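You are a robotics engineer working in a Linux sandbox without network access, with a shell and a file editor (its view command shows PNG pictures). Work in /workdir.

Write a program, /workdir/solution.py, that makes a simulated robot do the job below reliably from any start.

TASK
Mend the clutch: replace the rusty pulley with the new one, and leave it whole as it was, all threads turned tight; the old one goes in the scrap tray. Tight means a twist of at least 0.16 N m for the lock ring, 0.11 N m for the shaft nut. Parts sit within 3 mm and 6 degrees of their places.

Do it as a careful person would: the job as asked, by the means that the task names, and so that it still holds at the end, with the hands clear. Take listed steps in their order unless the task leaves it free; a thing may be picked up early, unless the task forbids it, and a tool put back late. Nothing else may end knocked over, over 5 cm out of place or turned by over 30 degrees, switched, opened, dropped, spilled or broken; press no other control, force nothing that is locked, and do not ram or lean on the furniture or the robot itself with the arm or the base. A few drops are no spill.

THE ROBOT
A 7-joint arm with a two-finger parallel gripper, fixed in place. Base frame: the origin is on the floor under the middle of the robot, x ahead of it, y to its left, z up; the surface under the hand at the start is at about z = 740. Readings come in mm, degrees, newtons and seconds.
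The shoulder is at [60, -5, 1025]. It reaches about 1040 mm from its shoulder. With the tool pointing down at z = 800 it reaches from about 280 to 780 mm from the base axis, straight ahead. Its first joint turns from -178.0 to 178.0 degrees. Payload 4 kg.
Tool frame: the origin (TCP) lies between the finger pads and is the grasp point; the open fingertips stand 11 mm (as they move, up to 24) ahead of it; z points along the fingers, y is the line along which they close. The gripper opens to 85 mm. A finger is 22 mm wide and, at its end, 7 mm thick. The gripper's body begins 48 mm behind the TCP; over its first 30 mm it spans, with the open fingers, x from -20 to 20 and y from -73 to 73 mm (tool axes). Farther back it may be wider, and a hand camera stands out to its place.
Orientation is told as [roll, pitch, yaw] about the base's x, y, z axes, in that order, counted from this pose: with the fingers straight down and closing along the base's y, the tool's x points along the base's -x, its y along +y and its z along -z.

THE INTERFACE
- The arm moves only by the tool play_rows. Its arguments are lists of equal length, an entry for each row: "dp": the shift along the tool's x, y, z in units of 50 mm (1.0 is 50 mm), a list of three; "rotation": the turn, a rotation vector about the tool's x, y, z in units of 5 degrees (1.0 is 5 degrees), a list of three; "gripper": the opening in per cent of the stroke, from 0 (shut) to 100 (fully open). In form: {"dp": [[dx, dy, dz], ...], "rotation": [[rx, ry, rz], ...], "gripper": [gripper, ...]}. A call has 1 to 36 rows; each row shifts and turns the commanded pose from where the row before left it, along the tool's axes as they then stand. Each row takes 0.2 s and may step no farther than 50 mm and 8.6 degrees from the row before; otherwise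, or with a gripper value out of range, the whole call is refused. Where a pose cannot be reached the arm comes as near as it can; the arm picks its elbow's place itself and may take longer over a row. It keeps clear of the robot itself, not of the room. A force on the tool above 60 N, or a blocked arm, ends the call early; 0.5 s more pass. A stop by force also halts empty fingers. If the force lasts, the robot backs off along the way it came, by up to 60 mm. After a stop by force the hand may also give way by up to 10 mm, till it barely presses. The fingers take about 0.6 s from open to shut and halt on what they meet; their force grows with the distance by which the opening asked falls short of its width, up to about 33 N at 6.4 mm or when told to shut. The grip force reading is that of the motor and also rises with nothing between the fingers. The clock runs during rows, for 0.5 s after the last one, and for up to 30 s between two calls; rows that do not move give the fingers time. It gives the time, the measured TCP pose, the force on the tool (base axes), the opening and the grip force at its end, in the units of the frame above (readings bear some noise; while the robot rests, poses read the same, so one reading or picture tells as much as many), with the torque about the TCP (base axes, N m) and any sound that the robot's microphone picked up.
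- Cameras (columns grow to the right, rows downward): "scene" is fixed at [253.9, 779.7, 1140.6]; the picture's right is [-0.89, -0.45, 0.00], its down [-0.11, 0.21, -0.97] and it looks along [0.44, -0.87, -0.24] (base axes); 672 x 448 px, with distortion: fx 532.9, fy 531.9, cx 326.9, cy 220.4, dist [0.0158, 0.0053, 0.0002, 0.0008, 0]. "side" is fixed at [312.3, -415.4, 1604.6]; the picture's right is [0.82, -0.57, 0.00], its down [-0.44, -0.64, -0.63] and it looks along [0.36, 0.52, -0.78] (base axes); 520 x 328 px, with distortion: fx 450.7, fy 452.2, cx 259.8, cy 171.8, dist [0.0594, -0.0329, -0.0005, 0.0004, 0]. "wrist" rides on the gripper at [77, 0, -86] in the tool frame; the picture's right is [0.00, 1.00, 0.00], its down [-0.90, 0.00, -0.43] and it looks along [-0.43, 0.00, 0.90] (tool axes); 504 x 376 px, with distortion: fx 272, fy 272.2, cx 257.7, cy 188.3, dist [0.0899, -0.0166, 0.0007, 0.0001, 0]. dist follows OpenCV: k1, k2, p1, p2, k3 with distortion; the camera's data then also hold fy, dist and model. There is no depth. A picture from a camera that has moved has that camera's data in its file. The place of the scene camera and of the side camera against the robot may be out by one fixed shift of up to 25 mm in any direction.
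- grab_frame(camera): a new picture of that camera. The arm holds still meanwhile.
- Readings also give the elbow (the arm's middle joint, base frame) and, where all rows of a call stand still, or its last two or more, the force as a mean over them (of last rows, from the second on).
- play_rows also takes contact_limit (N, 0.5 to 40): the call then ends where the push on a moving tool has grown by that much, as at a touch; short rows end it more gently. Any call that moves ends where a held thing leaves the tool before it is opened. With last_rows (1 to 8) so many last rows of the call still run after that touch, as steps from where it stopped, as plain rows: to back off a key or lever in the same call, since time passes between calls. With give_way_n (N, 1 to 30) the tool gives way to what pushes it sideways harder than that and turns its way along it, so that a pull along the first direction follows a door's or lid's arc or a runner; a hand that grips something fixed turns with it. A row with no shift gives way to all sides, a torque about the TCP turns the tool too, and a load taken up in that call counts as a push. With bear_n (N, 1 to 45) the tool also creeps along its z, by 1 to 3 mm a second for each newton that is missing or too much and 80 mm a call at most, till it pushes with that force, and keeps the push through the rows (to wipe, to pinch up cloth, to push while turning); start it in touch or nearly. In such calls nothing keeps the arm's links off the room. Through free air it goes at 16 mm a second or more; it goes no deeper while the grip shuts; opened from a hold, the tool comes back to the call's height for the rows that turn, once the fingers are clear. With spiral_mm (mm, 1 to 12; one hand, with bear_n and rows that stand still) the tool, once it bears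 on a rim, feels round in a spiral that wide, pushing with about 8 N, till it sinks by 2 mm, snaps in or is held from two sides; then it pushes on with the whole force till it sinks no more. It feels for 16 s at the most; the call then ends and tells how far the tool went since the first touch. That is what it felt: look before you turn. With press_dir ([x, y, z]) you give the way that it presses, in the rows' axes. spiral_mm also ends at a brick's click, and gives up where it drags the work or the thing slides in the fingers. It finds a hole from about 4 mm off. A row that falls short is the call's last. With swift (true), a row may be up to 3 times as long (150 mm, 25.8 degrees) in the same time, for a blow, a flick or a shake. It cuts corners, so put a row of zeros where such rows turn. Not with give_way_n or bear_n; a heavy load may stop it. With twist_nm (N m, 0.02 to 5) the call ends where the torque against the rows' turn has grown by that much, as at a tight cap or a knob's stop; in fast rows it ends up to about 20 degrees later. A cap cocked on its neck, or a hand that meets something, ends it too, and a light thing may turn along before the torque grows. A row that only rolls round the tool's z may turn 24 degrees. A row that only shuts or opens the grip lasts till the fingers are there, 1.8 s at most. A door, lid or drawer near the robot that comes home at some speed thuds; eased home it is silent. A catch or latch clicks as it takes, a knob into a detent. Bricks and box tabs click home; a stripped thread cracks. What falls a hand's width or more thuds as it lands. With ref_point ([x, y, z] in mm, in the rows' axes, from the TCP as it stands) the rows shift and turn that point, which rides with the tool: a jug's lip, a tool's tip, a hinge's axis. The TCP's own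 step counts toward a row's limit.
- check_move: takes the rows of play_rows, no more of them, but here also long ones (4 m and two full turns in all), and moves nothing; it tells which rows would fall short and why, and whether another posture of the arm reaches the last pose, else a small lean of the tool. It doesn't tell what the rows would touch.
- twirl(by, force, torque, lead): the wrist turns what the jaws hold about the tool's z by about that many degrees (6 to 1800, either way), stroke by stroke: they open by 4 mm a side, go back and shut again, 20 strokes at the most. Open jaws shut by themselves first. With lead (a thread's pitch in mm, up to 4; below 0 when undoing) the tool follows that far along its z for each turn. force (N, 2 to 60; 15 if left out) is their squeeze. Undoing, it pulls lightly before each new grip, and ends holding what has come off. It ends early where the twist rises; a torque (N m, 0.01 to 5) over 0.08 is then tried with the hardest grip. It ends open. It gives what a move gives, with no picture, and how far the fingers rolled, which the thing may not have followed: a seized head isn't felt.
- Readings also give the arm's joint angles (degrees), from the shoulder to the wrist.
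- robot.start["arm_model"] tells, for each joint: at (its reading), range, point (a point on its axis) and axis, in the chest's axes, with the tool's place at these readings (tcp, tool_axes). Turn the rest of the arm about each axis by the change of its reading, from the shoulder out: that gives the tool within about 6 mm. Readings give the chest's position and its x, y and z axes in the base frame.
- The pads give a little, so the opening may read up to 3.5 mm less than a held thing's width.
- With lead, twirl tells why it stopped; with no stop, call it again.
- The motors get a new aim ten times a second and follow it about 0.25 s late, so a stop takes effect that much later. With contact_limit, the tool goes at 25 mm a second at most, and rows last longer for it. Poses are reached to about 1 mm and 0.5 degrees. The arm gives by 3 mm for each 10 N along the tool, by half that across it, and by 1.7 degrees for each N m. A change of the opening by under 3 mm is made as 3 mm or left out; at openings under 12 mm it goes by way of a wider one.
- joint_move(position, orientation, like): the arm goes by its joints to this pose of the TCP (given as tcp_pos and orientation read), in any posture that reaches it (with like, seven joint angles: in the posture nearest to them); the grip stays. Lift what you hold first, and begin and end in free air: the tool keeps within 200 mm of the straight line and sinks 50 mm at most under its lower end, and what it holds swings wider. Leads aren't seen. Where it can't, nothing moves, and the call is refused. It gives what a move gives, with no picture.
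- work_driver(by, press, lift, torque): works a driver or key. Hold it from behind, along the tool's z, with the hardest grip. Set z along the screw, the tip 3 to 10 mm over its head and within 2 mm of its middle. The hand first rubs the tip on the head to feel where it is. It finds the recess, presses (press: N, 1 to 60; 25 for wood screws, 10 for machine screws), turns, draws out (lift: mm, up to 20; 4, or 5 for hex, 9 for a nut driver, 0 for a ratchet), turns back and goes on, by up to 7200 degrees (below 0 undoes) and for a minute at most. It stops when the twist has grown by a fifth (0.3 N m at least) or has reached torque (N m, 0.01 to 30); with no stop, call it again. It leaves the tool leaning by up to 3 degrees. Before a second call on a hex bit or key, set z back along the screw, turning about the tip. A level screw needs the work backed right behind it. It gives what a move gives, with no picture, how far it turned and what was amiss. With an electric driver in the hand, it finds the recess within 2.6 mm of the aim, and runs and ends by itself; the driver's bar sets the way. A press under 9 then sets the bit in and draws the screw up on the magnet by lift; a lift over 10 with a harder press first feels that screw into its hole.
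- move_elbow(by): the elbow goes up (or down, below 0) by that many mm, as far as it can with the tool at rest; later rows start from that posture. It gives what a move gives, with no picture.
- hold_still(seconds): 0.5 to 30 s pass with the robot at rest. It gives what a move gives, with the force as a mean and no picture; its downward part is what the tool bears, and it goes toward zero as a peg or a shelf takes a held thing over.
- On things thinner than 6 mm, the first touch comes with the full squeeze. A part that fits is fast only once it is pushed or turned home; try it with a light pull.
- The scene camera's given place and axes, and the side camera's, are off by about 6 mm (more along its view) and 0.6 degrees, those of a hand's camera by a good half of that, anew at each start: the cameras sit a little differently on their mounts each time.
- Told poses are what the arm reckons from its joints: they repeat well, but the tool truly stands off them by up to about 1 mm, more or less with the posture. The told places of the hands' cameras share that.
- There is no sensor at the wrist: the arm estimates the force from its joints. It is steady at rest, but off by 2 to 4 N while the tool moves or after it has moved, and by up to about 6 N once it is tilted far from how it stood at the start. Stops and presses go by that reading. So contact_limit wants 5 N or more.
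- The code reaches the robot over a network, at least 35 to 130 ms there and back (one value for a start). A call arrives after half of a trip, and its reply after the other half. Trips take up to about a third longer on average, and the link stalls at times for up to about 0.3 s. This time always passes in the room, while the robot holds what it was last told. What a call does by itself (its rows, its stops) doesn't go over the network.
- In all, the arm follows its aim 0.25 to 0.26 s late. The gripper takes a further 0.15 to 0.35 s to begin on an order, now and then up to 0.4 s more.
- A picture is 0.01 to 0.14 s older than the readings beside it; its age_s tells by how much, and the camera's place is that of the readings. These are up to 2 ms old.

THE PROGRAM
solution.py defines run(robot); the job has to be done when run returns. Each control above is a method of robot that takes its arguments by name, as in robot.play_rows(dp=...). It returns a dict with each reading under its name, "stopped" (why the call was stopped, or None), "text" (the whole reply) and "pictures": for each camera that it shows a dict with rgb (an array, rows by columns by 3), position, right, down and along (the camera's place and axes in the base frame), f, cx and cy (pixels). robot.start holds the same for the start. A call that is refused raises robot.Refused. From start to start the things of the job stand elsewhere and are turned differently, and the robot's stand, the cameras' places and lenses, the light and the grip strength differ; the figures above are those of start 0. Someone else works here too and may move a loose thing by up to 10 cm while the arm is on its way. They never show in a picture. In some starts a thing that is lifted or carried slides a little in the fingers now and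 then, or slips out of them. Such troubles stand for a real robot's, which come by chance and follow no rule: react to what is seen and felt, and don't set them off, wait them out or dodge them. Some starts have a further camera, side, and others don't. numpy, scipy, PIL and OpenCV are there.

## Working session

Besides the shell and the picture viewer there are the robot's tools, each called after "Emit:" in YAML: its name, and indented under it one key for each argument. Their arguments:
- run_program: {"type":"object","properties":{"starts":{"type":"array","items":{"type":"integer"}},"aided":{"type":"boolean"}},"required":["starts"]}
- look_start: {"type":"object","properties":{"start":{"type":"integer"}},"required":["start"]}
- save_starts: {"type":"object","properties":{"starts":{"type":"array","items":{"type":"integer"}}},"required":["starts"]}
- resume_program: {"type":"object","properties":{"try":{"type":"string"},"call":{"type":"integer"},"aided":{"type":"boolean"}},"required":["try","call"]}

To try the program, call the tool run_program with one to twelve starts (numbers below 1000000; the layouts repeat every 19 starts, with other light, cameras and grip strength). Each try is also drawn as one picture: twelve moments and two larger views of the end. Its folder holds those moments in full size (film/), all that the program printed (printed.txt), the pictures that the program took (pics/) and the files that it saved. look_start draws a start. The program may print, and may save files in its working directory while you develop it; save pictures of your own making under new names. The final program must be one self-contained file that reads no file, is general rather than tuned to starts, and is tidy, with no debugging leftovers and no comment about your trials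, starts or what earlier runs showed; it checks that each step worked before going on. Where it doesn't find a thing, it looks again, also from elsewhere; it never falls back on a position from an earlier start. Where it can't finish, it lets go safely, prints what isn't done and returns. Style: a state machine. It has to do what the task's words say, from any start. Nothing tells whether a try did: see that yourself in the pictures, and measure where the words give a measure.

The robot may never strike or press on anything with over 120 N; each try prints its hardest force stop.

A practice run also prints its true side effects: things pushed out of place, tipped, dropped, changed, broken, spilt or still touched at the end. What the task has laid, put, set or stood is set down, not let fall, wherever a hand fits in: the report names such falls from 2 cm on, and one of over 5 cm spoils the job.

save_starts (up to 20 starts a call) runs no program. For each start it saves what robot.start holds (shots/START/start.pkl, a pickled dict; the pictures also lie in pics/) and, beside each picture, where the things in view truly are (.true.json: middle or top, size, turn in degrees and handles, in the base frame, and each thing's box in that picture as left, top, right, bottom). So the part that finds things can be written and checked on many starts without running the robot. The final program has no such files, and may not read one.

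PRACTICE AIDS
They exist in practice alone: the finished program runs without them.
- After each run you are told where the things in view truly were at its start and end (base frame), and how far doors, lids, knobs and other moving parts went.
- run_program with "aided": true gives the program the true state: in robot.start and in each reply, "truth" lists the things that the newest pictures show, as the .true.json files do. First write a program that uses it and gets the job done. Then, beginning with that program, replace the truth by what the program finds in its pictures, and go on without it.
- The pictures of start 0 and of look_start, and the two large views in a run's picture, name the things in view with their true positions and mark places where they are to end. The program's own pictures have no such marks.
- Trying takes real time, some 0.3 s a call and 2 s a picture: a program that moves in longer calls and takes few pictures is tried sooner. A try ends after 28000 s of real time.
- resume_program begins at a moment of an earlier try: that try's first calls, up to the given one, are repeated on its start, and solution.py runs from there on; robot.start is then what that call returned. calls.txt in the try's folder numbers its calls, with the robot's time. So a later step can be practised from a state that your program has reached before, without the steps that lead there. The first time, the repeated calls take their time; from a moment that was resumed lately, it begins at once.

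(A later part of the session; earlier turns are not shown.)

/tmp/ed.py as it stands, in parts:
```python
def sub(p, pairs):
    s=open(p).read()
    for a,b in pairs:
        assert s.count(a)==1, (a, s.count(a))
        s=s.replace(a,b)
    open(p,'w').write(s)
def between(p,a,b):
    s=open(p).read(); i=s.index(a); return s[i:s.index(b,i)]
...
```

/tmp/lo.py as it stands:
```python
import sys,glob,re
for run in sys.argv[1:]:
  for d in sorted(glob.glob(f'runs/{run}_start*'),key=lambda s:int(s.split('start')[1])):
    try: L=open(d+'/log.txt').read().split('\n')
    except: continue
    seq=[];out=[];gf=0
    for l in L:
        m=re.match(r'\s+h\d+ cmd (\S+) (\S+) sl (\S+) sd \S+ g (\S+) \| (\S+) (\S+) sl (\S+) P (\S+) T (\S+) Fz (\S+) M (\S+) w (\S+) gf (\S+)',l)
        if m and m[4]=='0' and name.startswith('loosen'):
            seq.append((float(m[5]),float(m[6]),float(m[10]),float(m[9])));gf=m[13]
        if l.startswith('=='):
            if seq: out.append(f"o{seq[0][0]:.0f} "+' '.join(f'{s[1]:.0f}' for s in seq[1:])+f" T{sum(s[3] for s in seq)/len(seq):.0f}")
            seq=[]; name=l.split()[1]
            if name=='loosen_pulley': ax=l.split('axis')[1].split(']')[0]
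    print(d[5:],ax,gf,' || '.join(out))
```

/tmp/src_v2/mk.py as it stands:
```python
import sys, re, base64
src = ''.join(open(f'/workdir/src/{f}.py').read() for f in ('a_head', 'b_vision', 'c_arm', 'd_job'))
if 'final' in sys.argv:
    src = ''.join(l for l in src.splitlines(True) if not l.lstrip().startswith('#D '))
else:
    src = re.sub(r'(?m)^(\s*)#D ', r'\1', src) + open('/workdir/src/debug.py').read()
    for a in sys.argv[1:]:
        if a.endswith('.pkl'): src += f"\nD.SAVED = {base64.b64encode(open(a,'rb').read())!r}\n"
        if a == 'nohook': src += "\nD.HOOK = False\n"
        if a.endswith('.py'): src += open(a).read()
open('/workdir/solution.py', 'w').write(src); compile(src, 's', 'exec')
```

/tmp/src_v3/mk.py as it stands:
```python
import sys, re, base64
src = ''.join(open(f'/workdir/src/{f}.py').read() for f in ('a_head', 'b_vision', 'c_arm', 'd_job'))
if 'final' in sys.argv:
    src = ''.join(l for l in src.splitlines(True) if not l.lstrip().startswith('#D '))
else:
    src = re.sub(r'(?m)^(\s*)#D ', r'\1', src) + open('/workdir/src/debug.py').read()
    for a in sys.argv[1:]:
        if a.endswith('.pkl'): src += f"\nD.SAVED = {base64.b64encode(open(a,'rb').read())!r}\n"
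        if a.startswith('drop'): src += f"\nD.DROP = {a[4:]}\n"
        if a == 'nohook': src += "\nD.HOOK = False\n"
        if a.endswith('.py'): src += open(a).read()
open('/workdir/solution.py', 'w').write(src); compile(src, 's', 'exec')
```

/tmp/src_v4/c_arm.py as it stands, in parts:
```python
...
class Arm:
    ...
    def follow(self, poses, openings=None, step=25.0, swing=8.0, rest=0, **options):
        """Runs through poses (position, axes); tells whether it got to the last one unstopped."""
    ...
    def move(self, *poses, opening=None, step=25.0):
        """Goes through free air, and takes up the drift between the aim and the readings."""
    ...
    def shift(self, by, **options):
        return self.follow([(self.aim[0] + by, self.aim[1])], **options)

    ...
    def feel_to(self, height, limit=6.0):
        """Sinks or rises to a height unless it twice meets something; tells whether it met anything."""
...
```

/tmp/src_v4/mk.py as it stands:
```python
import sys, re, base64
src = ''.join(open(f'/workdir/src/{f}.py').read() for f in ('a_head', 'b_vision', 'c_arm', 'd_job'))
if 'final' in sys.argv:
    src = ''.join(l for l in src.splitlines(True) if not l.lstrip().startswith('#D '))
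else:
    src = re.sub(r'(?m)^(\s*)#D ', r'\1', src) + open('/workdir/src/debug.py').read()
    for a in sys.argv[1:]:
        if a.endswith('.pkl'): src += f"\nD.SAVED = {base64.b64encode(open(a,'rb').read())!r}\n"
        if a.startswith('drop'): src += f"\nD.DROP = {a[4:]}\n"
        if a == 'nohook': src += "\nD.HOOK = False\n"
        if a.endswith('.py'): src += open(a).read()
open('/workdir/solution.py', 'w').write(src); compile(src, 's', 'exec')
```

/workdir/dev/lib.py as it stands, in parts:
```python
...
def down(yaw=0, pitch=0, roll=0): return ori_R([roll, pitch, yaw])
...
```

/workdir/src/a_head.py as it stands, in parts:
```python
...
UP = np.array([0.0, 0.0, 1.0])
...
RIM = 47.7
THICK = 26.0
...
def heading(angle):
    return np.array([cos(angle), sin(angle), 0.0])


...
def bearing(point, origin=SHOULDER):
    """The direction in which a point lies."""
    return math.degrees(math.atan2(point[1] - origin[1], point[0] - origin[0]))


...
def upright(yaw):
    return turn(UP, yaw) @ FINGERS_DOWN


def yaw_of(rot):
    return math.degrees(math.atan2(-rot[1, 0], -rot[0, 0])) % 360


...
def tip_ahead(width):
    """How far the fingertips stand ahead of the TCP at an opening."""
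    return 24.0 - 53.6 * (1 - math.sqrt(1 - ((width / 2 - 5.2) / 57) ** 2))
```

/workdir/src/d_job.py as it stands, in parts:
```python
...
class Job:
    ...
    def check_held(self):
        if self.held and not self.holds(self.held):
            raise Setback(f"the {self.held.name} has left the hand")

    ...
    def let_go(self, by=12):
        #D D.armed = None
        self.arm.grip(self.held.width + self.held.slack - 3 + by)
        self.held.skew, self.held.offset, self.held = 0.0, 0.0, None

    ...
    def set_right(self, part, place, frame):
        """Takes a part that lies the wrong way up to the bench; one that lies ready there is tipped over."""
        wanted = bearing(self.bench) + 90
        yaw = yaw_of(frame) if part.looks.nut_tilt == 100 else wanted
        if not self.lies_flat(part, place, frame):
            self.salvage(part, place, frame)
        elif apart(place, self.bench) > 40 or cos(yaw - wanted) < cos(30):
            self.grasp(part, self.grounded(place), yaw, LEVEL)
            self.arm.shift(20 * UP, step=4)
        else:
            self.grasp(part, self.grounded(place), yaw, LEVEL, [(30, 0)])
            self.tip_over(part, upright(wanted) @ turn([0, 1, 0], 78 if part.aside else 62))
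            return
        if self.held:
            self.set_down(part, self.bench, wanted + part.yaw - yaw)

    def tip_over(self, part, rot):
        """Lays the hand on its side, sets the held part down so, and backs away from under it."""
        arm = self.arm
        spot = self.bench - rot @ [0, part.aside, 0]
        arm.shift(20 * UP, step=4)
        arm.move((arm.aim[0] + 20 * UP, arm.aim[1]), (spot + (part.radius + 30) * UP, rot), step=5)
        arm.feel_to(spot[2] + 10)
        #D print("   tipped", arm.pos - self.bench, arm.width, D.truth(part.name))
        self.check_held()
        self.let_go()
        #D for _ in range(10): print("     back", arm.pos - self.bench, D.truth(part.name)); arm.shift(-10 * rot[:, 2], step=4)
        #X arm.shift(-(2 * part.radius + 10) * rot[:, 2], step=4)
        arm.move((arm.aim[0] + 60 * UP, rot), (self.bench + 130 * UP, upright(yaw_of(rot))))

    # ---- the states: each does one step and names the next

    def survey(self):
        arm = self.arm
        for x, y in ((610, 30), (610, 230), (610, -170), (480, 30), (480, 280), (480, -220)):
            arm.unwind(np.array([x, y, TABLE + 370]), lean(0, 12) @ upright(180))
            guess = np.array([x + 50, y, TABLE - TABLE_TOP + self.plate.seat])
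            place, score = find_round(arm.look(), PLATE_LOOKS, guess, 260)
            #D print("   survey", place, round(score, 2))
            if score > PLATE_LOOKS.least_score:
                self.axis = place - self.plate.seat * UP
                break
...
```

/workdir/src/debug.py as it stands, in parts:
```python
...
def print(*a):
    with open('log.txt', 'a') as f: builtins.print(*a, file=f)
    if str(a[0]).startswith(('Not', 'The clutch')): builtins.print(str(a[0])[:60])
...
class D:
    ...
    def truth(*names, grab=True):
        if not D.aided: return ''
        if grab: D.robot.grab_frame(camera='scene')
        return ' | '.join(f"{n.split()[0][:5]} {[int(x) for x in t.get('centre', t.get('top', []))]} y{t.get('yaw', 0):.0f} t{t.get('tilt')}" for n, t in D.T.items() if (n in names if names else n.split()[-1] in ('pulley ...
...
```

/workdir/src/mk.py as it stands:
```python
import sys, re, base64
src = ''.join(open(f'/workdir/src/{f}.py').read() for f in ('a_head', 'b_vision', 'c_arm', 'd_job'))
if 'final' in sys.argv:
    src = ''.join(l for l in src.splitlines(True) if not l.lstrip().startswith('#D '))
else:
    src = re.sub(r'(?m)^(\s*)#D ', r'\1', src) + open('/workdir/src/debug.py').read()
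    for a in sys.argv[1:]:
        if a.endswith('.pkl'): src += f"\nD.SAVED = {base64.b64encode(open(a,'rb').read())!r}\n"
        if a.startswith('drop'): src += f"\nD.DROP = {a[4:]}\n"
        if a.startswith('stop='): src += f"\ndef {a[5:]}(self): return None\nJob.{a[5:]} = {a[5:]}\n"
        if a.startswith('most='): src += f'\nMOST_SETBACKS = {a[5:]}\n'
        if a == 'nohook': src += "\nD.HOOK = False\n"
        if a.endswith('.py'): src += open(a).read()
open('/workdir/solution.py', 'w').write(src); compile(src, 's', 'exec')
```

```bash
cd /workdir; cat src/b_vision.py; cat src/debug.py; cat /tmp/ed.py /tmp/lg.sh
```

```text
# ---------------------------------------------------------------- seeing

def grid(middle, half, pixel, frame=LEVEL):
    y, x = np.mgrid[-half:half + 1, -half:half + 1] * pixel
    return middle + x[..., None] * frame[:, 0] + y[..., None] * frame[:, 1]


def project(picture, points):
    """Where points show in a picture, as column + 1j * row, and whether they are in view."""
    rays = points - picture["position"]
    far = np.maximum(rays @ picture["along"], 1.0)
    u, v = rays @ picture["right"] / far, rays @ picture["down"] / far
    k1, k2, p1, p2, k3 = picture.get("dist", [0.0] * 5)
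    r2 = np.minimum(u * u + v * v, 3.0)
    radial = 1 + r2 * (k1 + r2 * (k2 + r2 * k3))
    column = picture["cx"] + picture["f"] * (u * radial + 2 * p1 * u * v + p2 * (r2 + 2 * u * u))
    row = picture["cy"] + picture.get("fy", picture["f"]) * (v * radial + p1 * (r2 + 2 * v * v) + 2 * p2 * u * v)
    rows, columns = picture["log"].shape[:2]
    return column + 1j * row, (r2 < 3) & (column > 1) & (column < columns - 2) & (row > 1) & (row < rows - 2)


def sample(image, pixels):
    return cv2.remap(image, pixels.real.astype(np.float32), pixels.imag.astype(np.float32), cv2.INTER_LINEAR,
                     borderMode=cv2.BORDER_REPLICATE)


def plan_view(picture, middle, half, pixel, frame=LEVEL):
    """A square of a plane, redrawn as if seen from straight above, and what of it is in view."""
    pixels, seen = project(picture, grid(middle, half, pixel, frame))
    return sample(picture["log"], pixels), seen


def fit_scores(picture, looks, middle, half, pixel, frame):
    """For each place round the middle, how well a thing there fits the picture (up to 1)."""
    blur = np.linalg.norm(middle - picture["position"]) / picture["f"]
    spread = max(0.6 * pixel, 0.4 * blur)

    def survey(circle):
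        radius, height = circle
        margin = int((radius + 3 * spread) / pixel) + 2
        view, seen = plan_view(picture, middle + height * frame[:, 2], half + margin, pixel, frame)
        y, x = np.mgrid[-margin:margin + 1, -margin:margin + 1] * pixel
        band = np.exp(-0.5 * ((np.hypot(x, y) - radius) / spread) ** 2)
        return view, seen, band / band.sum(), 2 * np.arctan2(y, x)

    def along(field, band):
        margin = len(band) // 2
        return cv2.filter2D(field, -1, band)[margin:-margin, margin:-margin]

    edge = tint = 0.0
    for circle in looks.edges:
        view, seen, band, doubled = survey(circle)
        gy, gx = np.gradient(cv2.GaussianBlur(view, (0, 0), 0.7), pixel / blur, axis=(0, 1))
        xx, yy, xy = (gx * gx).mean(2), (gy * gy).mean(2), (gx * gy).mean(2)
        weight = seen / (xx + yy + 0.07 ** 2)
        edge += along((xx - yy) * weight, band * np.cos(doubled)) + along(2 * xy * weight, band * np.sin(doubled))
    for circle, weights in looks.tints:
        view, _, band, _ = survey(circle)
        tint += along(view @ weights, band)
    return edge / len(looks.edges) * (tint >= looks.least_tint)


def find_round(picture, looks, near, within, frame=LEVEL, allowed=None):
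    """The best fitting place within a distance of a guess, in the guess's plane, and its score."""
    blur = np.linalg.norm(near - picture["position"]) / picture["f"]
    for pixel in (blur, 0.5 * blur):
        half = int(within / pixel) + 1
        places = grid(near, half, pixel, frame)
        scores = fit_scores(picture, looks, near, half, pixel, frame) * (allowed(places) if allowed else 1)
        near, within = places[np.unravel_index(scores.argmax(), scores.shape)], 2.5 * pixel
    return near, float(scores.max())


def find_in_depth(picture, looks, near, within, depth, frame=LEVEL):
    """Like find_round, but it also tries places nearer to the camera and farther from it."""
    ray = (near - picture["position"]) / np.linalg.norm(near - picture["position"])
    for steps, within in ((np.arange(-depth, depth + 0.1, 2.0), within), (np.arange(-1.5, 1.6, 0.5), 1.0)):
        near, score = max((find_round(picture, looks, near + ray * step, within, frame) for step in steps),
                          key=lambda fit: fit[1])
    return near, score


def edge_field(picture, blur):
    """The direction across the edges of a picture, doubled, as two channels; flat places come to zero."""
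    gy, gx = np.gradient(picture["log"], axis=(0, 1))
    doubled = ((gx + 1j * gy) ** 2).mean(2) / ((gx * gx + gy * gy).mean(2) + 0.07 ** 2)
    return cv2.GaussianBlur(np.dstack([doubled.real, doubled.imag]).astype(np.float32), (0, 0), blur)


def circle_edges(radius, height, faces=(UP, UP), count=24):
    """Points round a circle, each with its edge's direction and the normals of the two faces that meet there."""
    return [[turn(UP, angle) @ vector for vector in ([radius, 0, height], [0, 1, 0], *faces)]
            for angle in np.arange(count) * 360 / count]


def wireframe(looks):
    """The edges of a thing as it rests, in the form that circle_edges gives."""
    if looks.nut_tilt is None:
        return np.concatenate([circle_edges(*circle) for circle in looks.edges])
    out = heading(0)
    sixth = [[[7.05, y, 9], [0, 1, 0], UP, out] for y in (-2.7, 0, 2.7)]
    sixth += [[8.14 * heading(30) + z * UP, UP, out, heading(60)] for z in (3.5, 7)]
    edges = np.concatenate([np.array(sixth) @ turn(UP, angle) for angle in range(0, 360, 60)]
                           + [circle_edges(8.45, 0, (-UP, out), 18), circle_edges(4, 0, (-UP, -UP), 10),
                              circle_edges(4, 9, (UP, UP), 10)])
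    edges[:, 0] -= 4.5 * UP
    edges = edges @ turn([0, 1, 0], looks.nut_tilt).T
    edges[:, 0, 2] -= edges[:, 0, 2].min()
    return edges


def pose_scores(picture, edge_map, looks, places, frames):
    """How well a thing fits the picture in each of many poses (up to 1)."""
    def placed(points):
        return project(picture, places[:, None] + points @ frames.transpose(0, 2, 1))

    points, directions, *faces = wireframe(looks).transpose(1, 0, 2)
    to_camera = ((picture["position"] - places)[:, None] @ frames)[:, 0]
    shown = np.maximum(*(to_camera @ face.T for face in faces)) > 0
    share = shown / np.maximum(shown.sum(1, keepdims=True), 1)
    pixels, seen = placed(points)
    along = placed(points + 0.2 * directions)[0] - pixels
    across = -(along / (np.abs(along) + 1e-6)) ** 2
    across -= (share * across).sum(1, keepdims=True)  # a single straight edge counts for nothing
    found = sample(edge_map, pixels)
    edge = (share * seen * (found[..., 0] * across.real + found[..., 1] * across.imag)).sum(1)
    tint = sum(sample(picture["log"], placed(np.array(circle_edges(*circle))[:, 0])[0]).mean(1) @ weights
               for circle, weights in looks.tints)
    return edge * np.where(tint >= looks.least_tint, 1.0, 0.3)


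def find_pose(pictures, looks, near, within):
    """The place in a box and the axes that best fit several pictures, and their score.

    A pose holds a shift, a tilt, a spin, and how far the camera is out to its right.
    """
    random = np.random.default_rng(0)
    limits = np.array([*within, *[0.25 if looks.nut_tilt else 0.65] * 2, 9.0, 3.5])
    poses = random.uniform(-1, 1, (40000, 7)) * limits
    poses[:, [3, 4, 6]] *= random.uniform(0, 1, (len(poses), 1)) ** 2
    for blur, spread, kept in ((4, 3, 1000), (3, 2.5, 600), (2, 1.5, 400), (2, 1.2, 300), (1, 0.9, 200), (1, 0.7, 100),
                               (1, 0.5, 50), (0.5, 0.4, 20), (0.5, 0.25, 10), (0.5, 0.15, 5), (0.5, 0, 1)):
        frames = Rotation.from_euler("zxy", poses[:, [5, 3, 4]]).as_matrix()
        scores = np.zeros(len(poses))
        for picture in pictures:
            edge_map = edge_field(picture, blur)
            places = near + poses[:, :3] + poses[:, 6:] * picture["right"]
            for batch in np.array_split(np.arange(len(poses)), len(poses) // 5000 + 1):
                scores[batch] += pose_scores(picture, edge_map, looks, places[batch], frames[batch])
        order = np.argsort(-scores)[:kept]
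        best = poses[order]
        jitter = random.normal(0, spread, (10 * kept + 1000, 7)) * [1, 1, 1, 0.04, 0.04, 0.12, 0.5]
        poses = np.concatenate([best, np.clip(np.resize(best, jitter.shape) + jitter, -limits, limits)])
    return near + best[0, :3], frames[order[0]], float(scores.max()) / len(pictures)


def rivet_angle(picture, place):
    """The direction of one of the three rivets of the drive plate."""
    angles = np.radians(np.arange(0, 360, 2.0))
    spokes = np.stack([np.cos(angles), np.sin(angles), 0 * angles], 1)
    pixels, _ = project(picture, place + 5 * UP + np.arange(38, 43.1)[:, None, None] * spokes)
    brightness = sample(picture["log"], pixels).mean((0, 2)).reshape(3, -1).sum(0)
    return 2.0 * np.argmax(brightness + np.roll(brightness, 1) + np.roll(brightness, -1))


def find_tray(picture, near, within):
    """The middle of a red square of the tray's size, or None."""
    pixel = 2.0
    half = int((within + 110) / pixel)
    view, seen = plan_view(picture, near + 10 * UP, half, pixel)
    red = seen & (view[..., 0] - view[..., 1] > 0.62) & (view[..., 1] - view[..., 2] < 0.3)
    red = cv2.morphologyEx(red.astype(np.uint8), cv2.MORPH_OPEN, np.ones((3, 3), np.uint8))
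    best, best_fill = None, 0.85
    for outline in cv2.findContours(red, cv2.RETR_EXTERNAL, cv2.CHAIN_APPROX_SIMPLE)[0]:
        (x, y), sides, _ = cv2.minAreaRect(outline)
        if 135 < min(sides) * pixel and max(sides) * pixel < 180:
            fill = cv2.contourArea(cv2.convexHull(outline)) / (sides[0] * sides[1])
            if fill > best_fill:
                best, best_fill = near + pixel * np.array([x - half, y - half, 0.0]), fill
    return best


def is_bare(picture, spot, half):
    """Whether a square of the table is in view and of one tint all over."""
    view, seen = plan_view(picture, spot, int(half / 2), 2.0)
    tints = cv2.GaussianBlur(view, (0, 0), 1.5) @ np.stack([YELLOW, RED], 1)
    return bool(seen.all() and np.abs(tints - np.median(tints, axis=(0, 1))).max() < 0.17)


def prepared(picture, shift):
    """A picture with its camera's place put right, and its colours made fit for comparing."""
    log = np.log(picture["rgb"].astype(np.float32) + 20)
    return dict(picture, position=np.asarray(picture["position"]) + shift, log=cv2.GaussianBlur(log, (0, 0), 0.6))


import pickle, base64, json
np.set_printoptions(precision=1, suppress=True, linewidth=200)
import builtins
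def print(*a):
    with open('log.txt', 'a') as f: builtins.print(*a, file=f)
    if str(a[0]).startswith(('Not', 'The clutch')): builtins.print(str(a[0])[:60])
class Proxy:
    def __init__(s, r): s.r = r; s.start = r.start; s.Refused = r.Refused
    def __getattr__(s, k):
        f = getattr(s.r, k)
        def g(**kw):
            if k == 'play_rows' and D.armed is not None:
                kw = dict(kw, gripper=list(kw['gripper']))
                for i, dp in enumerate(kw['dp']):
                    if np.linalg.norm(dp) > 0.01: D.armed[0] -= 1
                    if D.armed[0] < 0:
                        w = min(100, (D.armed[1] + 7) / 0.85); D.armed = None; D.dropping = True
                        kw = {**kw, 'dp': kw['dp'][:i + 2] + [[0, 0, 0]] * 3, 'rotation': kw['rotation'][:i + 2] + [[0, 0, 0]] * 3}
                        n = len(kw['dp']); kw['gripper'] = (kw['gripper'][:max(i - 1, 0)] + [w] * 40)[:n - 1] + [0]
                        for key in ('dp', 'rotation', 'gripper'): kw[key] = kw[key][-36:]
                        break
            rep = f(**kw)
            if D.dropping:
                D.dropping = False; D.calls += 2
                rep = dict(f(dp=[[0, 0, 0]] * 4, rotation=[[0, 0, 0]] * 4, gripper=[0] * 4), stopped='the held thing left the tool (INJECTED)')
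                print('   INJECT', rep['tcp_pos'], D.truth(D.part)); D.calls -= 1
            pass; D.calls += 1; D.time = rep.get('time_s', D.time)
            for t in rep.get('truth') or []: D.T[t['name']] = t
            known = ('stopped','mean force','time_s','tcp_pos','orientation','force:','ft_torque','gripper_width','gripper_force','elbow','chest','joint angles','truth','stops so far','hardest press','joints allow','fingers rolled','strokes','picture','camera')
            if k != 'grab_frame':
                for l in rep['text'].split('\n'):
                    if l and not l.startswith(known): print('      >', D.calls, l[:200])
            return rep
        return g
class D:
    armed = None; dropping = False; DROP = 0; part = ''; dropped = set(); SEED = 7
    @staticmethod
    def taken(job):
        key = (job.stage.__name__)
        D.armed = None
        if not D.DROP or key in D.dropped and not D.pending == key: return
        rng = np.random.default_rng(int(abs(job.axis[0] * 1e3 + job.arm.pos[1] * 1e5)) + D.SEED + D.calls)
        if key not in D.dropped:
            D.dropped.add(key); D.left = [int(rng.integers(*D.ROWS.get(key, (3, 45)))), job.held.width] if rng.random() < D.DROP and key in D.ROWS else [-1, 0]; D.pending = key
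        if D.left[0] >= 0: D.armed = D.left; D.part = job.held.name
    pending = None
    ROWS = dict(remove_nut=(13, 36), remove_plate=(12, 40), remove_ring=(13, 45), loosen_pulley=(3, 52), fetch_pulley=(6, 55), fit_ring=(6, 32), fit_plate=(6, 40), fit_nut=(6, 34))
    MAXSET = 3; calls = 0; time = 0; T = {}; n = 0; SAVED = None; name = ''; HOOK = True
    @staticmethod
    def wrap(r):
        D.robot = Proxy(r); D.aided = 'truth' in r.start
        return D.robot
    @staticmethod
    def keep(P, arm):
        D.n += 1
        pickle.dump(dict(P, tcp=arm.pos, R=arm.rot, shift=arm.camera_shift, truth=list(D.T.values()), w=arm.width), open(f'p{D.calls:03d}_{D.name}.pkl', 'wb'))
    @staticmethod
    def truth(*names, grab=True):
        if not D.aided: return ''
        if grab: D.robot.grab_frame(camera='scene')
        return ' | '.join(f"{n.split()[0][:5]} {[int(x) for x in t.get('centre', t.get('top', []))]} y{t.get('yaw', 0):.0f} t{t.get('tilt')}" for n, t in D.T.items() if (n in names if names else n.split()[-1] in ('pulley', 'plate', 'nut', 'ring', 'compressor', 'tray')))
    @staticmethod
    def hook(h):
        a = h.arm; s = h.stance; F = np.array(a.reply['force']); o, u = h.tip
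        print(f"      h{D.calls} cmd {s['out']:.1f} {s['up']:.1f} sl {s['slope']:.1f} sd {s['side']:.0f} g {a.opening:.0f} | {o:.1f} {u:.1f} sl {-math.degrees(math.asin(a.rot[2,2])):.1f} P {-F @ heading(s['side']):.1f} T {F @ heading(s['side'] + 90):.1f} Fz {F[2]:.1f} M {np.array(a.reply['ft_torque']) @ heading(s['side'] + 90):.2f} w {a.width} gf {a.reply['gripper_force']} el {a.reply['elbow'][2]:.0f} |", D.truth('rusty pulley' if D.name.startswith('loosen') else 'new pulley', 'small compressor') if D.HOOK else '')
    @staticmethod
    def state(job, st):
        D.name = st.__name__; t = D.truth()
        print(f"== {D.name} call {D.calls} t={D.time} axis {job.axis} {t}")
        parts = {k: {f: getattr(v, f) for f in ('place', 'yaw', 'error', 'undone', 'skew')} for k, v in vars(job).items() if isinstance(v, Part) and k not in ('pulley', 'held')}
        key = {getattr(job, k): k for k in parts}
        S = dict(name=D.name, calls=D.calls, parts=parts, spots={key[p]: v for p, v in job.spots.items()}, held=key.get(job.held), stage=job.stage.__name__, aim=job.arm.aim, opening=job.arm.opening, shift=job.arm.camera_shift,
                 rest={k: v for k, v in vars(job).items() if k not in parts and k not in ('arm', 'spots', 'held', 'pulley', 'stages') and not callable(v) and k != 'setbacks'})
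        pickle.dump(S, open(f's{D.calls:03d}_{D.name}.pkl', 'wb'))
    @staticmethod
    def resume(job):
        if not D.SAVED: return None
        S = pickle.loads(base64.b64decode(D.SAVED)); D.calls = S['calls']
        for k, v in S['parts'].items():
            for f, x in v.items(): setattr(getattr(job, k), f, x)
        for k, v in S['rest'].items(): setattr(job, k, v)
        job.spots = {getattr(job, k): v for k, v in S['spots'].items()}; job.held = getattr(job, S['held']) if S['held'] else None
        job.stage = getattr(job, S['stage'])
        job.arm.aim = S['aim']; job.arm.opening = S['opening']; job.arm.camera_shift = S['shift']
        return getattr(job, S['name'])
def sub(p, pairs):
    s=open(p).read()
    for a,b in pairs:
        assert s.count(a)==1, (a, s.count(a))
        s=s.replace(a,b)
    open(p,'w').write(s)
def between(p,a,b):
    s=open(p).read(); i=s.index(a); return s[i:s.index(b,i)]
H,V,A,J=('/workdir/src/'+f for f in ('a_head.py','b_vision.py','c_arm.py','d_job.py'))
#!/bin/bash
# newest run's log, shortened
d=$(ls -d /workdir/runs/* | tail -1); echo $d; grep -v "^      h" $d/log.txt | sed -E 's/^(== \S+ call [0-9]+ t=\S+).*/\1/' | cut -c1-${2:-135} | head -${1:-70}
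```

```bash
cd /workdir; ls runs | tail -3; grep -n "#X" src/*.py; ls runs/049_start10/*.pkl | grep '/s' | tail -8; head -c 600 solution.py | head -3
```

```text
061_start16
062_start10
063_start16
src/d_job.py:705:        #X arm.shift(-(2 * part.radius + 10) * rot[:, 2], step=4)
runs/049_start10/s328_recover.pkl
runs/049_start10/s345_fetch_pulley.pkl
runs/049_start10/s346_seat_pulley.pkl
runs/049_start10/s352_recover.pkl
runs/049_start10/s369_fetch_pulley.pkl
runs/049_start10/s370_seat_pulley.pkl
runs/049_start10/s376_give_up.pkl
runs/049_start10/s381_give_up.pkl
"""Mend the compressor clutch: strip it, swap the pulley and build it up again.

Lengths are in mm and angles in degrees, in the base frame. The place of a
```

```bash
cd /workdir; cp -r src /tmp/src_v5a; cat > /tmp/e1.py <<'EOF'
exec(open('/tmp/ed.py').read())
old = between(J, "    def tip_over(self", "    # ---- the states")
new = '''    def tip_over(self, part, rot):
        """Lays the hand on its side, sets the held part down so, and backs away from under it."""
        arm = self.arm
        spot = self.bench - rot @ [0, part.aside, 0]
        arm.shift(20 * UP, step=4)
        arm.move((arm.aim[0] + 20 * UP, arm.aim[1]), (spot + (part.radius + 30) * UP, rot), step=5)
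        arm.feel_to(spot[2] + 10)
        #D print("   tipped", arm.pos - self.bench, arm.width, D.truth(part.name))
        self.check_held()
        self.let_go()
        arm.shift(-(2 * part.radius + 10) * rot[:, 2], step=4)
        #D print("     back", arm.pos - self.bench, D.truth(part.name))
        arm.move((arm.aim[0] + 60 * UP, rot), (self.bench + 150 * UP, upright(yaw_of(rot))))
        if part.aside:
            self.topple(heading(bearing(-rot[:, 2], np.zeros(3))), upright(yaw_of(rot)))

    def topple(self, way, rot):
        """Sweeps the shut fingers over the bench, so that a wheel left standing on its rim lies down."""
        top = self.bench + (2 * RIM - 15 + tip_ahead(0)) * UP
        self.arm.move((top - 55 * way + 45 * UP, rot), (top - 55 * way, rot), opening=0)
        self.arm.follow([(top + 35 * way, rot)], step=5, contact_limit=12)
        #D print("     toppled", self.arm.pos - self.bench, D.truth())
        self.arm.move((top + 35 * way + 45 * UP, rot))

'''
sub(J, [(old, new), ("LEVEL, [(30, 0)])", "LEVEL, [(15 if part.height == THICK else 30, 0)])")])
EOF
python3 /tmp/e1.py; ls runs/049_start10/ | grep '^s2'; python3 src/mk.py nohook runs/049_start10/s203_recover.pkl stop=fetch_pulley most=3
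```

```text
s203_recover.pkl
s221_fetch_pulley.pkl
s238_seat_pulley.pkl
s256_recover.pkl
s273_fetch_pulley.pkl
s274_seat_pulley.pkl
s280_recover.pkl
s297_fetch_pulley.pkl
s298_seat_pulley.pkl
```

Emit:
resume_program:
  try: "049_start10"
  call: 203
  aided: true

```text
start 10: the program ran to its end; ended at 834 s after 68 calls; force stops 0; side effects: none; picture: runs/064_start10/film.png
truly, at the start (base frame, mm): new pulley middle [714.0, 284.0, 762.0], turned -108.0 degrees; drive plate middle [661.0, 130.0, 893.0], turned -90.0 degrees; shaft nut middle [661.0, 130.0, 911.0], turned -90.0 degrees; rusty pulley middle [661.0, 130.0, 866.0], turned -90.0 degrees; scrap tray top [681.0, -85.0, 753.0], turned -90.0 degrees
truly, at the end (base frame, mm): new pulley middle [410.0, 398.0, 753.0], turned -34.0 degrees; drive plate middle [411.0, 4.0, 753.0], turned -91.0 degrees; lock ring middle [412.0, 255.0, 744.0], turned 151.0 degrees; shaft nut middle [411.0, 129.0, 744.0], turned 150.0 degrees; rusty pulley middle [686.0, -85.0, 766.0], turned -44.0 degrees; scrap tray top [681.0, -85.0, 753.0], turned -90.0 degrees; clutch repair board middle [646.0, 130.0, 744.0], turned -90.0 degrees; small compressor middle [661.0, 130.0, 833.0], turned -90.0 degrees
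```

```bash
/tmp/lg.sh 60 200
```

```text
/workdir/runs/064_start10
== recover call 204 t=0
   pose new pulley 0 [661.6 129.4 846.1] [-40.   3.] 247 0.24 new [702, 295, 762] y131 t180
   pose new pulley 1 [661.6 129.1 842.3] [-71.   6.] 155 0.27 
   sighting new pulley [701.9 293.7 749.5] 0.76
   pose new pulley 0 [702.8 293.8 750.6] [-147.    0.] 70 0.5 new [702, 295, 762] y131 t180
   pose new pulley 1 [702.7 293.7 750.5] [-80.   0.] 39 0.68 
   grasp 136.36664006096387 0 0 [ 0.   0.  -0.5] [1.3, -0.1, 0.3]
   take new pulley [720.3 314.4 783.5] 38.0 34.6
   lay error -1.2
   sighting new pulley [427.6 384.8 749.5] 0.75
   pose new pulley 0 [427.4 384.8 741.4] [26.  1.] 241 0.53 new [426, 385, 753] y131 t180
   pose new pulley 1 [427.4 384.9 741.4] [-10.   0.] 127 0.72 
   grasp 136.36664006096387 15 0 [-0.4  0.1  0.7] [1.0, -0.5, 0.8]
   take new pulley [449.7 403.8 778. ] 37.6 34.6
   tipped [20.6 22.  51. ] 37.2 new [444, 369, 788] y56 t91
     back [-54.1  93.   73. ] new [441, 367, 787] y45 t90
     toppled [-24.7  24.  104.1] new [410, 398, 753] y-34 t0 | drive [411, 4, 753] y-91 t0 | lock [412, 255, 744] y151 t0 | shaft [411, 129, 744] y150 t0 | rusty [686, -85, 766] y-44 t0 | scrap [681, 
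   sighting new pulley [411.5 396.7 749.5] 0.81
   pose new pulley 0 [411.5 397.  741.6] [-9.  0.] 304 0.73 new [410, 398, 753] y-34 t0
   pose new pulley 1 [411.4 397.2 741.1] [-73.   1.] 201 0.51 
== fetch_pulley call 270 t=823.8
== give_up call 271 t=823.8
```

```bash
cd /workdir; for r in 049_start15 049_start0 049_start3 049_start4 049_start9 049_start5 046_start18 049_start2 049_start17 049_start12; do echo $r $(ls runs/$r | grep 'recover.pkl' | grep '^s' | head -6); done; python3 src/mk.py nohook runs/049_start15/s338_recover.pkl most=4
```

```text
049_start15 s098_recover.pkl s176_recover.pkl s338_recover.pkl s412_recover.pkl s485_recover.pkl s558_recover.pkl
049_start0 s058_recover.pkl s082_recover.pkl s133_recover.pkl s175_recover.pkl s226_recover.pkl s277_recover.pkl
049_start3 s058_recover.pkl s087_recover.pkl s116_recover.pkl s145_recover.pkl s174_recover.pkl s203_recover.pkl
049_start4 s071_recover.pkl s120_recover.pkl s151_recover.pkl s183_recover.pkl s214_recover.pkl s265_recover.pkl
049_start9 s100_recover.pkl s115_recover.pkl s131_recover.pkl s146_recover.pkl s161_recover.pkl s177_recover.pkl
049_start5 s100_recover.pkl s190_recover.pkl s204_recover.pkl s218_recover.pkl s232_recover.pkl s246_recover.pkl
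046_start18 s056_recover.pkl s097_recover.pkl s120_recover.pkl s143_recover.pkl s166_recover.pkl s189_recover.pkl
049_start2 s058_recover.pkl s099_recover.pkl s257_recover.pkl s287_recover.pkl s367_recover.pkl s411_recover.pkl
049_start17 s056_recover.pkl s132_recover.pkl s206_recover.pkl s212_recover.pkl s220_recover.pkl s228_recover.pkl
049_start12 s056_recover.pkl s077_recover.pkl s118_recover.pkl s167_recover.pkl s247_recover.pkl s271_recover.pkl
```

Emit:
resume_program:
  try: "049_start15"
  call: 338
  aided: true

```text
start 15: the program ran to its end; ended at 1346 s after 118 calls; force stops 0; side effects: none; picture: runs/065_start15/film.png
truly, at the start (base frame, mm): new pulley middle [659.0, 302.0, 762.0], turned -3.0 degrees; drive plate middle [611.0, 80.0, 893.0], turned -90.0 degrees; shaft nut middle [611.0, 80.0, 911.0], turned -90.0 degrees; rusty pulley middle [611.0, 80.0, 866.0], turned -90.0 degrees; scrap tray top [631.0, -135.0, 753.0], turned -90.0 degrees
truly, at the end (base frame, mm): new pulley middle [611.0, 80.0, 866.0], turned -103.0 degrees; drive plate middle [611.0, 80.0, 893.0], turned -90.0 degrees; shaft nut middle [611.0, 81.0, 911.0], turned -68.0 degrees; rusty pulley middle [637.0, -136.0, 766.0], turned 148.0 degrees; scrap tray top [631.0, -135.0, 753.0], turned -90.0 degrees; scrap tray middle [631.0, -135.0, 763.0], turned -90.0 degrees; small compressor middle [611.0, 81.0, 833.0], turned -90.0 degrees; clutch repair board middle [596.0, 80.0, 744.0], turned -90.0 degrees; clutch leaflet middle [866.0, 82.0, 873.0], turned -91.0 degrees
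The clutch is mended, and the rusty pulley lies in the scrap
```

```bash
/tmp/lg.sh 70 160
```

```text
/workdir/runs/065_start15
== recover call 339 t=0
   pose shaft nut 0 [597.8  41.7 955.5] [92. 26.] 344 0.25 shaft [587, 86, 901] y-2 t105
   pose shaft nut 1 [588.6  86.5 893.7] [-145.    7.] 357 0.47 
   pose shaft nut 2 [603.2  30.2 940.7] [129.  19.] 167 0.24 
   grasp 344.23249769896745 0 0 [ 0.3 -0.   0.3] [0.9, -0.3, -0.2]
   take shaft nut [588.3  86.6 919.5] 18.4 38.0
   lay error 0.4
   sighting shaft nut [378.3 333.1 749.4] 0.52
   pose shaft nut 0 [376.  334.1 744.8] [-0. 28.] 230 0.21 shaft [377, 334, 748] y137 t105
   pose shaft nut 1 [376.7 333.8 740.8] [-52.   4.] 137 0.37 
   pose shaft nut 2 [375.1 333.3 738.4] [19. 15.] 212 0.2 
   grasp 136.8945557023392 30 0 [-0.1 -0.6 -0.6] [1.0, 0.5, -0.4]
   take shaft nut [382.2 329.9 769.6] 17.2 37.5
   tipped [-0.2 -0.1 20.6] 17.2 shaft [392, 320, 754] y-50 t10
     back [-18.4  17.1  33.9] shaft [392, 322, 744] y-56 t0
   sighting shaft nut [392.3 322.6 749.4] 0.84
   pose shaft nut 0 [392.1 321.7 740.7] [-63.   1.] 3 0.61 shaft [392, 322, 744] y-56 t0
   pose shaft nut 1 [390.7 324.9 736.4] [-67.  13.] 306 0.29 
   pose shaft nut 2 [393.9 321.5 740.1] [175.  14.] 186 0.49 
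== fit_nut call 395 t=1086.2
   recentre drive plate [611.3  80.5 880.1] 0.6
   see shaft nut [392.1 321.7 740.4] 0.74
   landing error -0.0
   take shaft nut [392.1 321.5 766.3] 16.1 37.4
   in hand shaft nut [0.2 0.5 0. ] 0.49
   thread met [ 0.4  0.7 -0.2]
   pull 0.0 [1.3, 0.0, -18.3]
   twirl {'by': 720, 'force': 20, 'lead': 1.25, 'torque': 0.14300000000000002} [611.5  80.8 938.1] 26 22.1 720.0 
   twirl {'by': 720, 'force': 20, 'lead': 1.25, 'torque': 0.14300000000000002} [611.2  80.8 935.3] 145 22.1 720.0 
   twirl {'by': 720, 'force': 20, 'lead': 1.25, 'torque': 0.14300000000000002} [611.2  80.5 934.6] 148 22.1 575.0 the twist at the wrist rose to the torque aske
   twist 0.19 142.8 14.4 shaft [611, 81, 911] y-65 t0
   twist 0.29 138.2 14.4 shaft [611, 81, 911] y-68 t0
   top 63.0 62.2
The shaft nut is down and holds a twist of 0.29 N m.
== inspect call 451 t=1340.8
   recentre drive plate [611.7  80.5 880.1] 0.59
   in tray [ 631.2 -134.   753. ] [ 5.9 -1.5  0. ] 0.79
The clutch is mended, and the rusty pulley lies in the scrap tray.
== give_up call 456 t=1345.9
```

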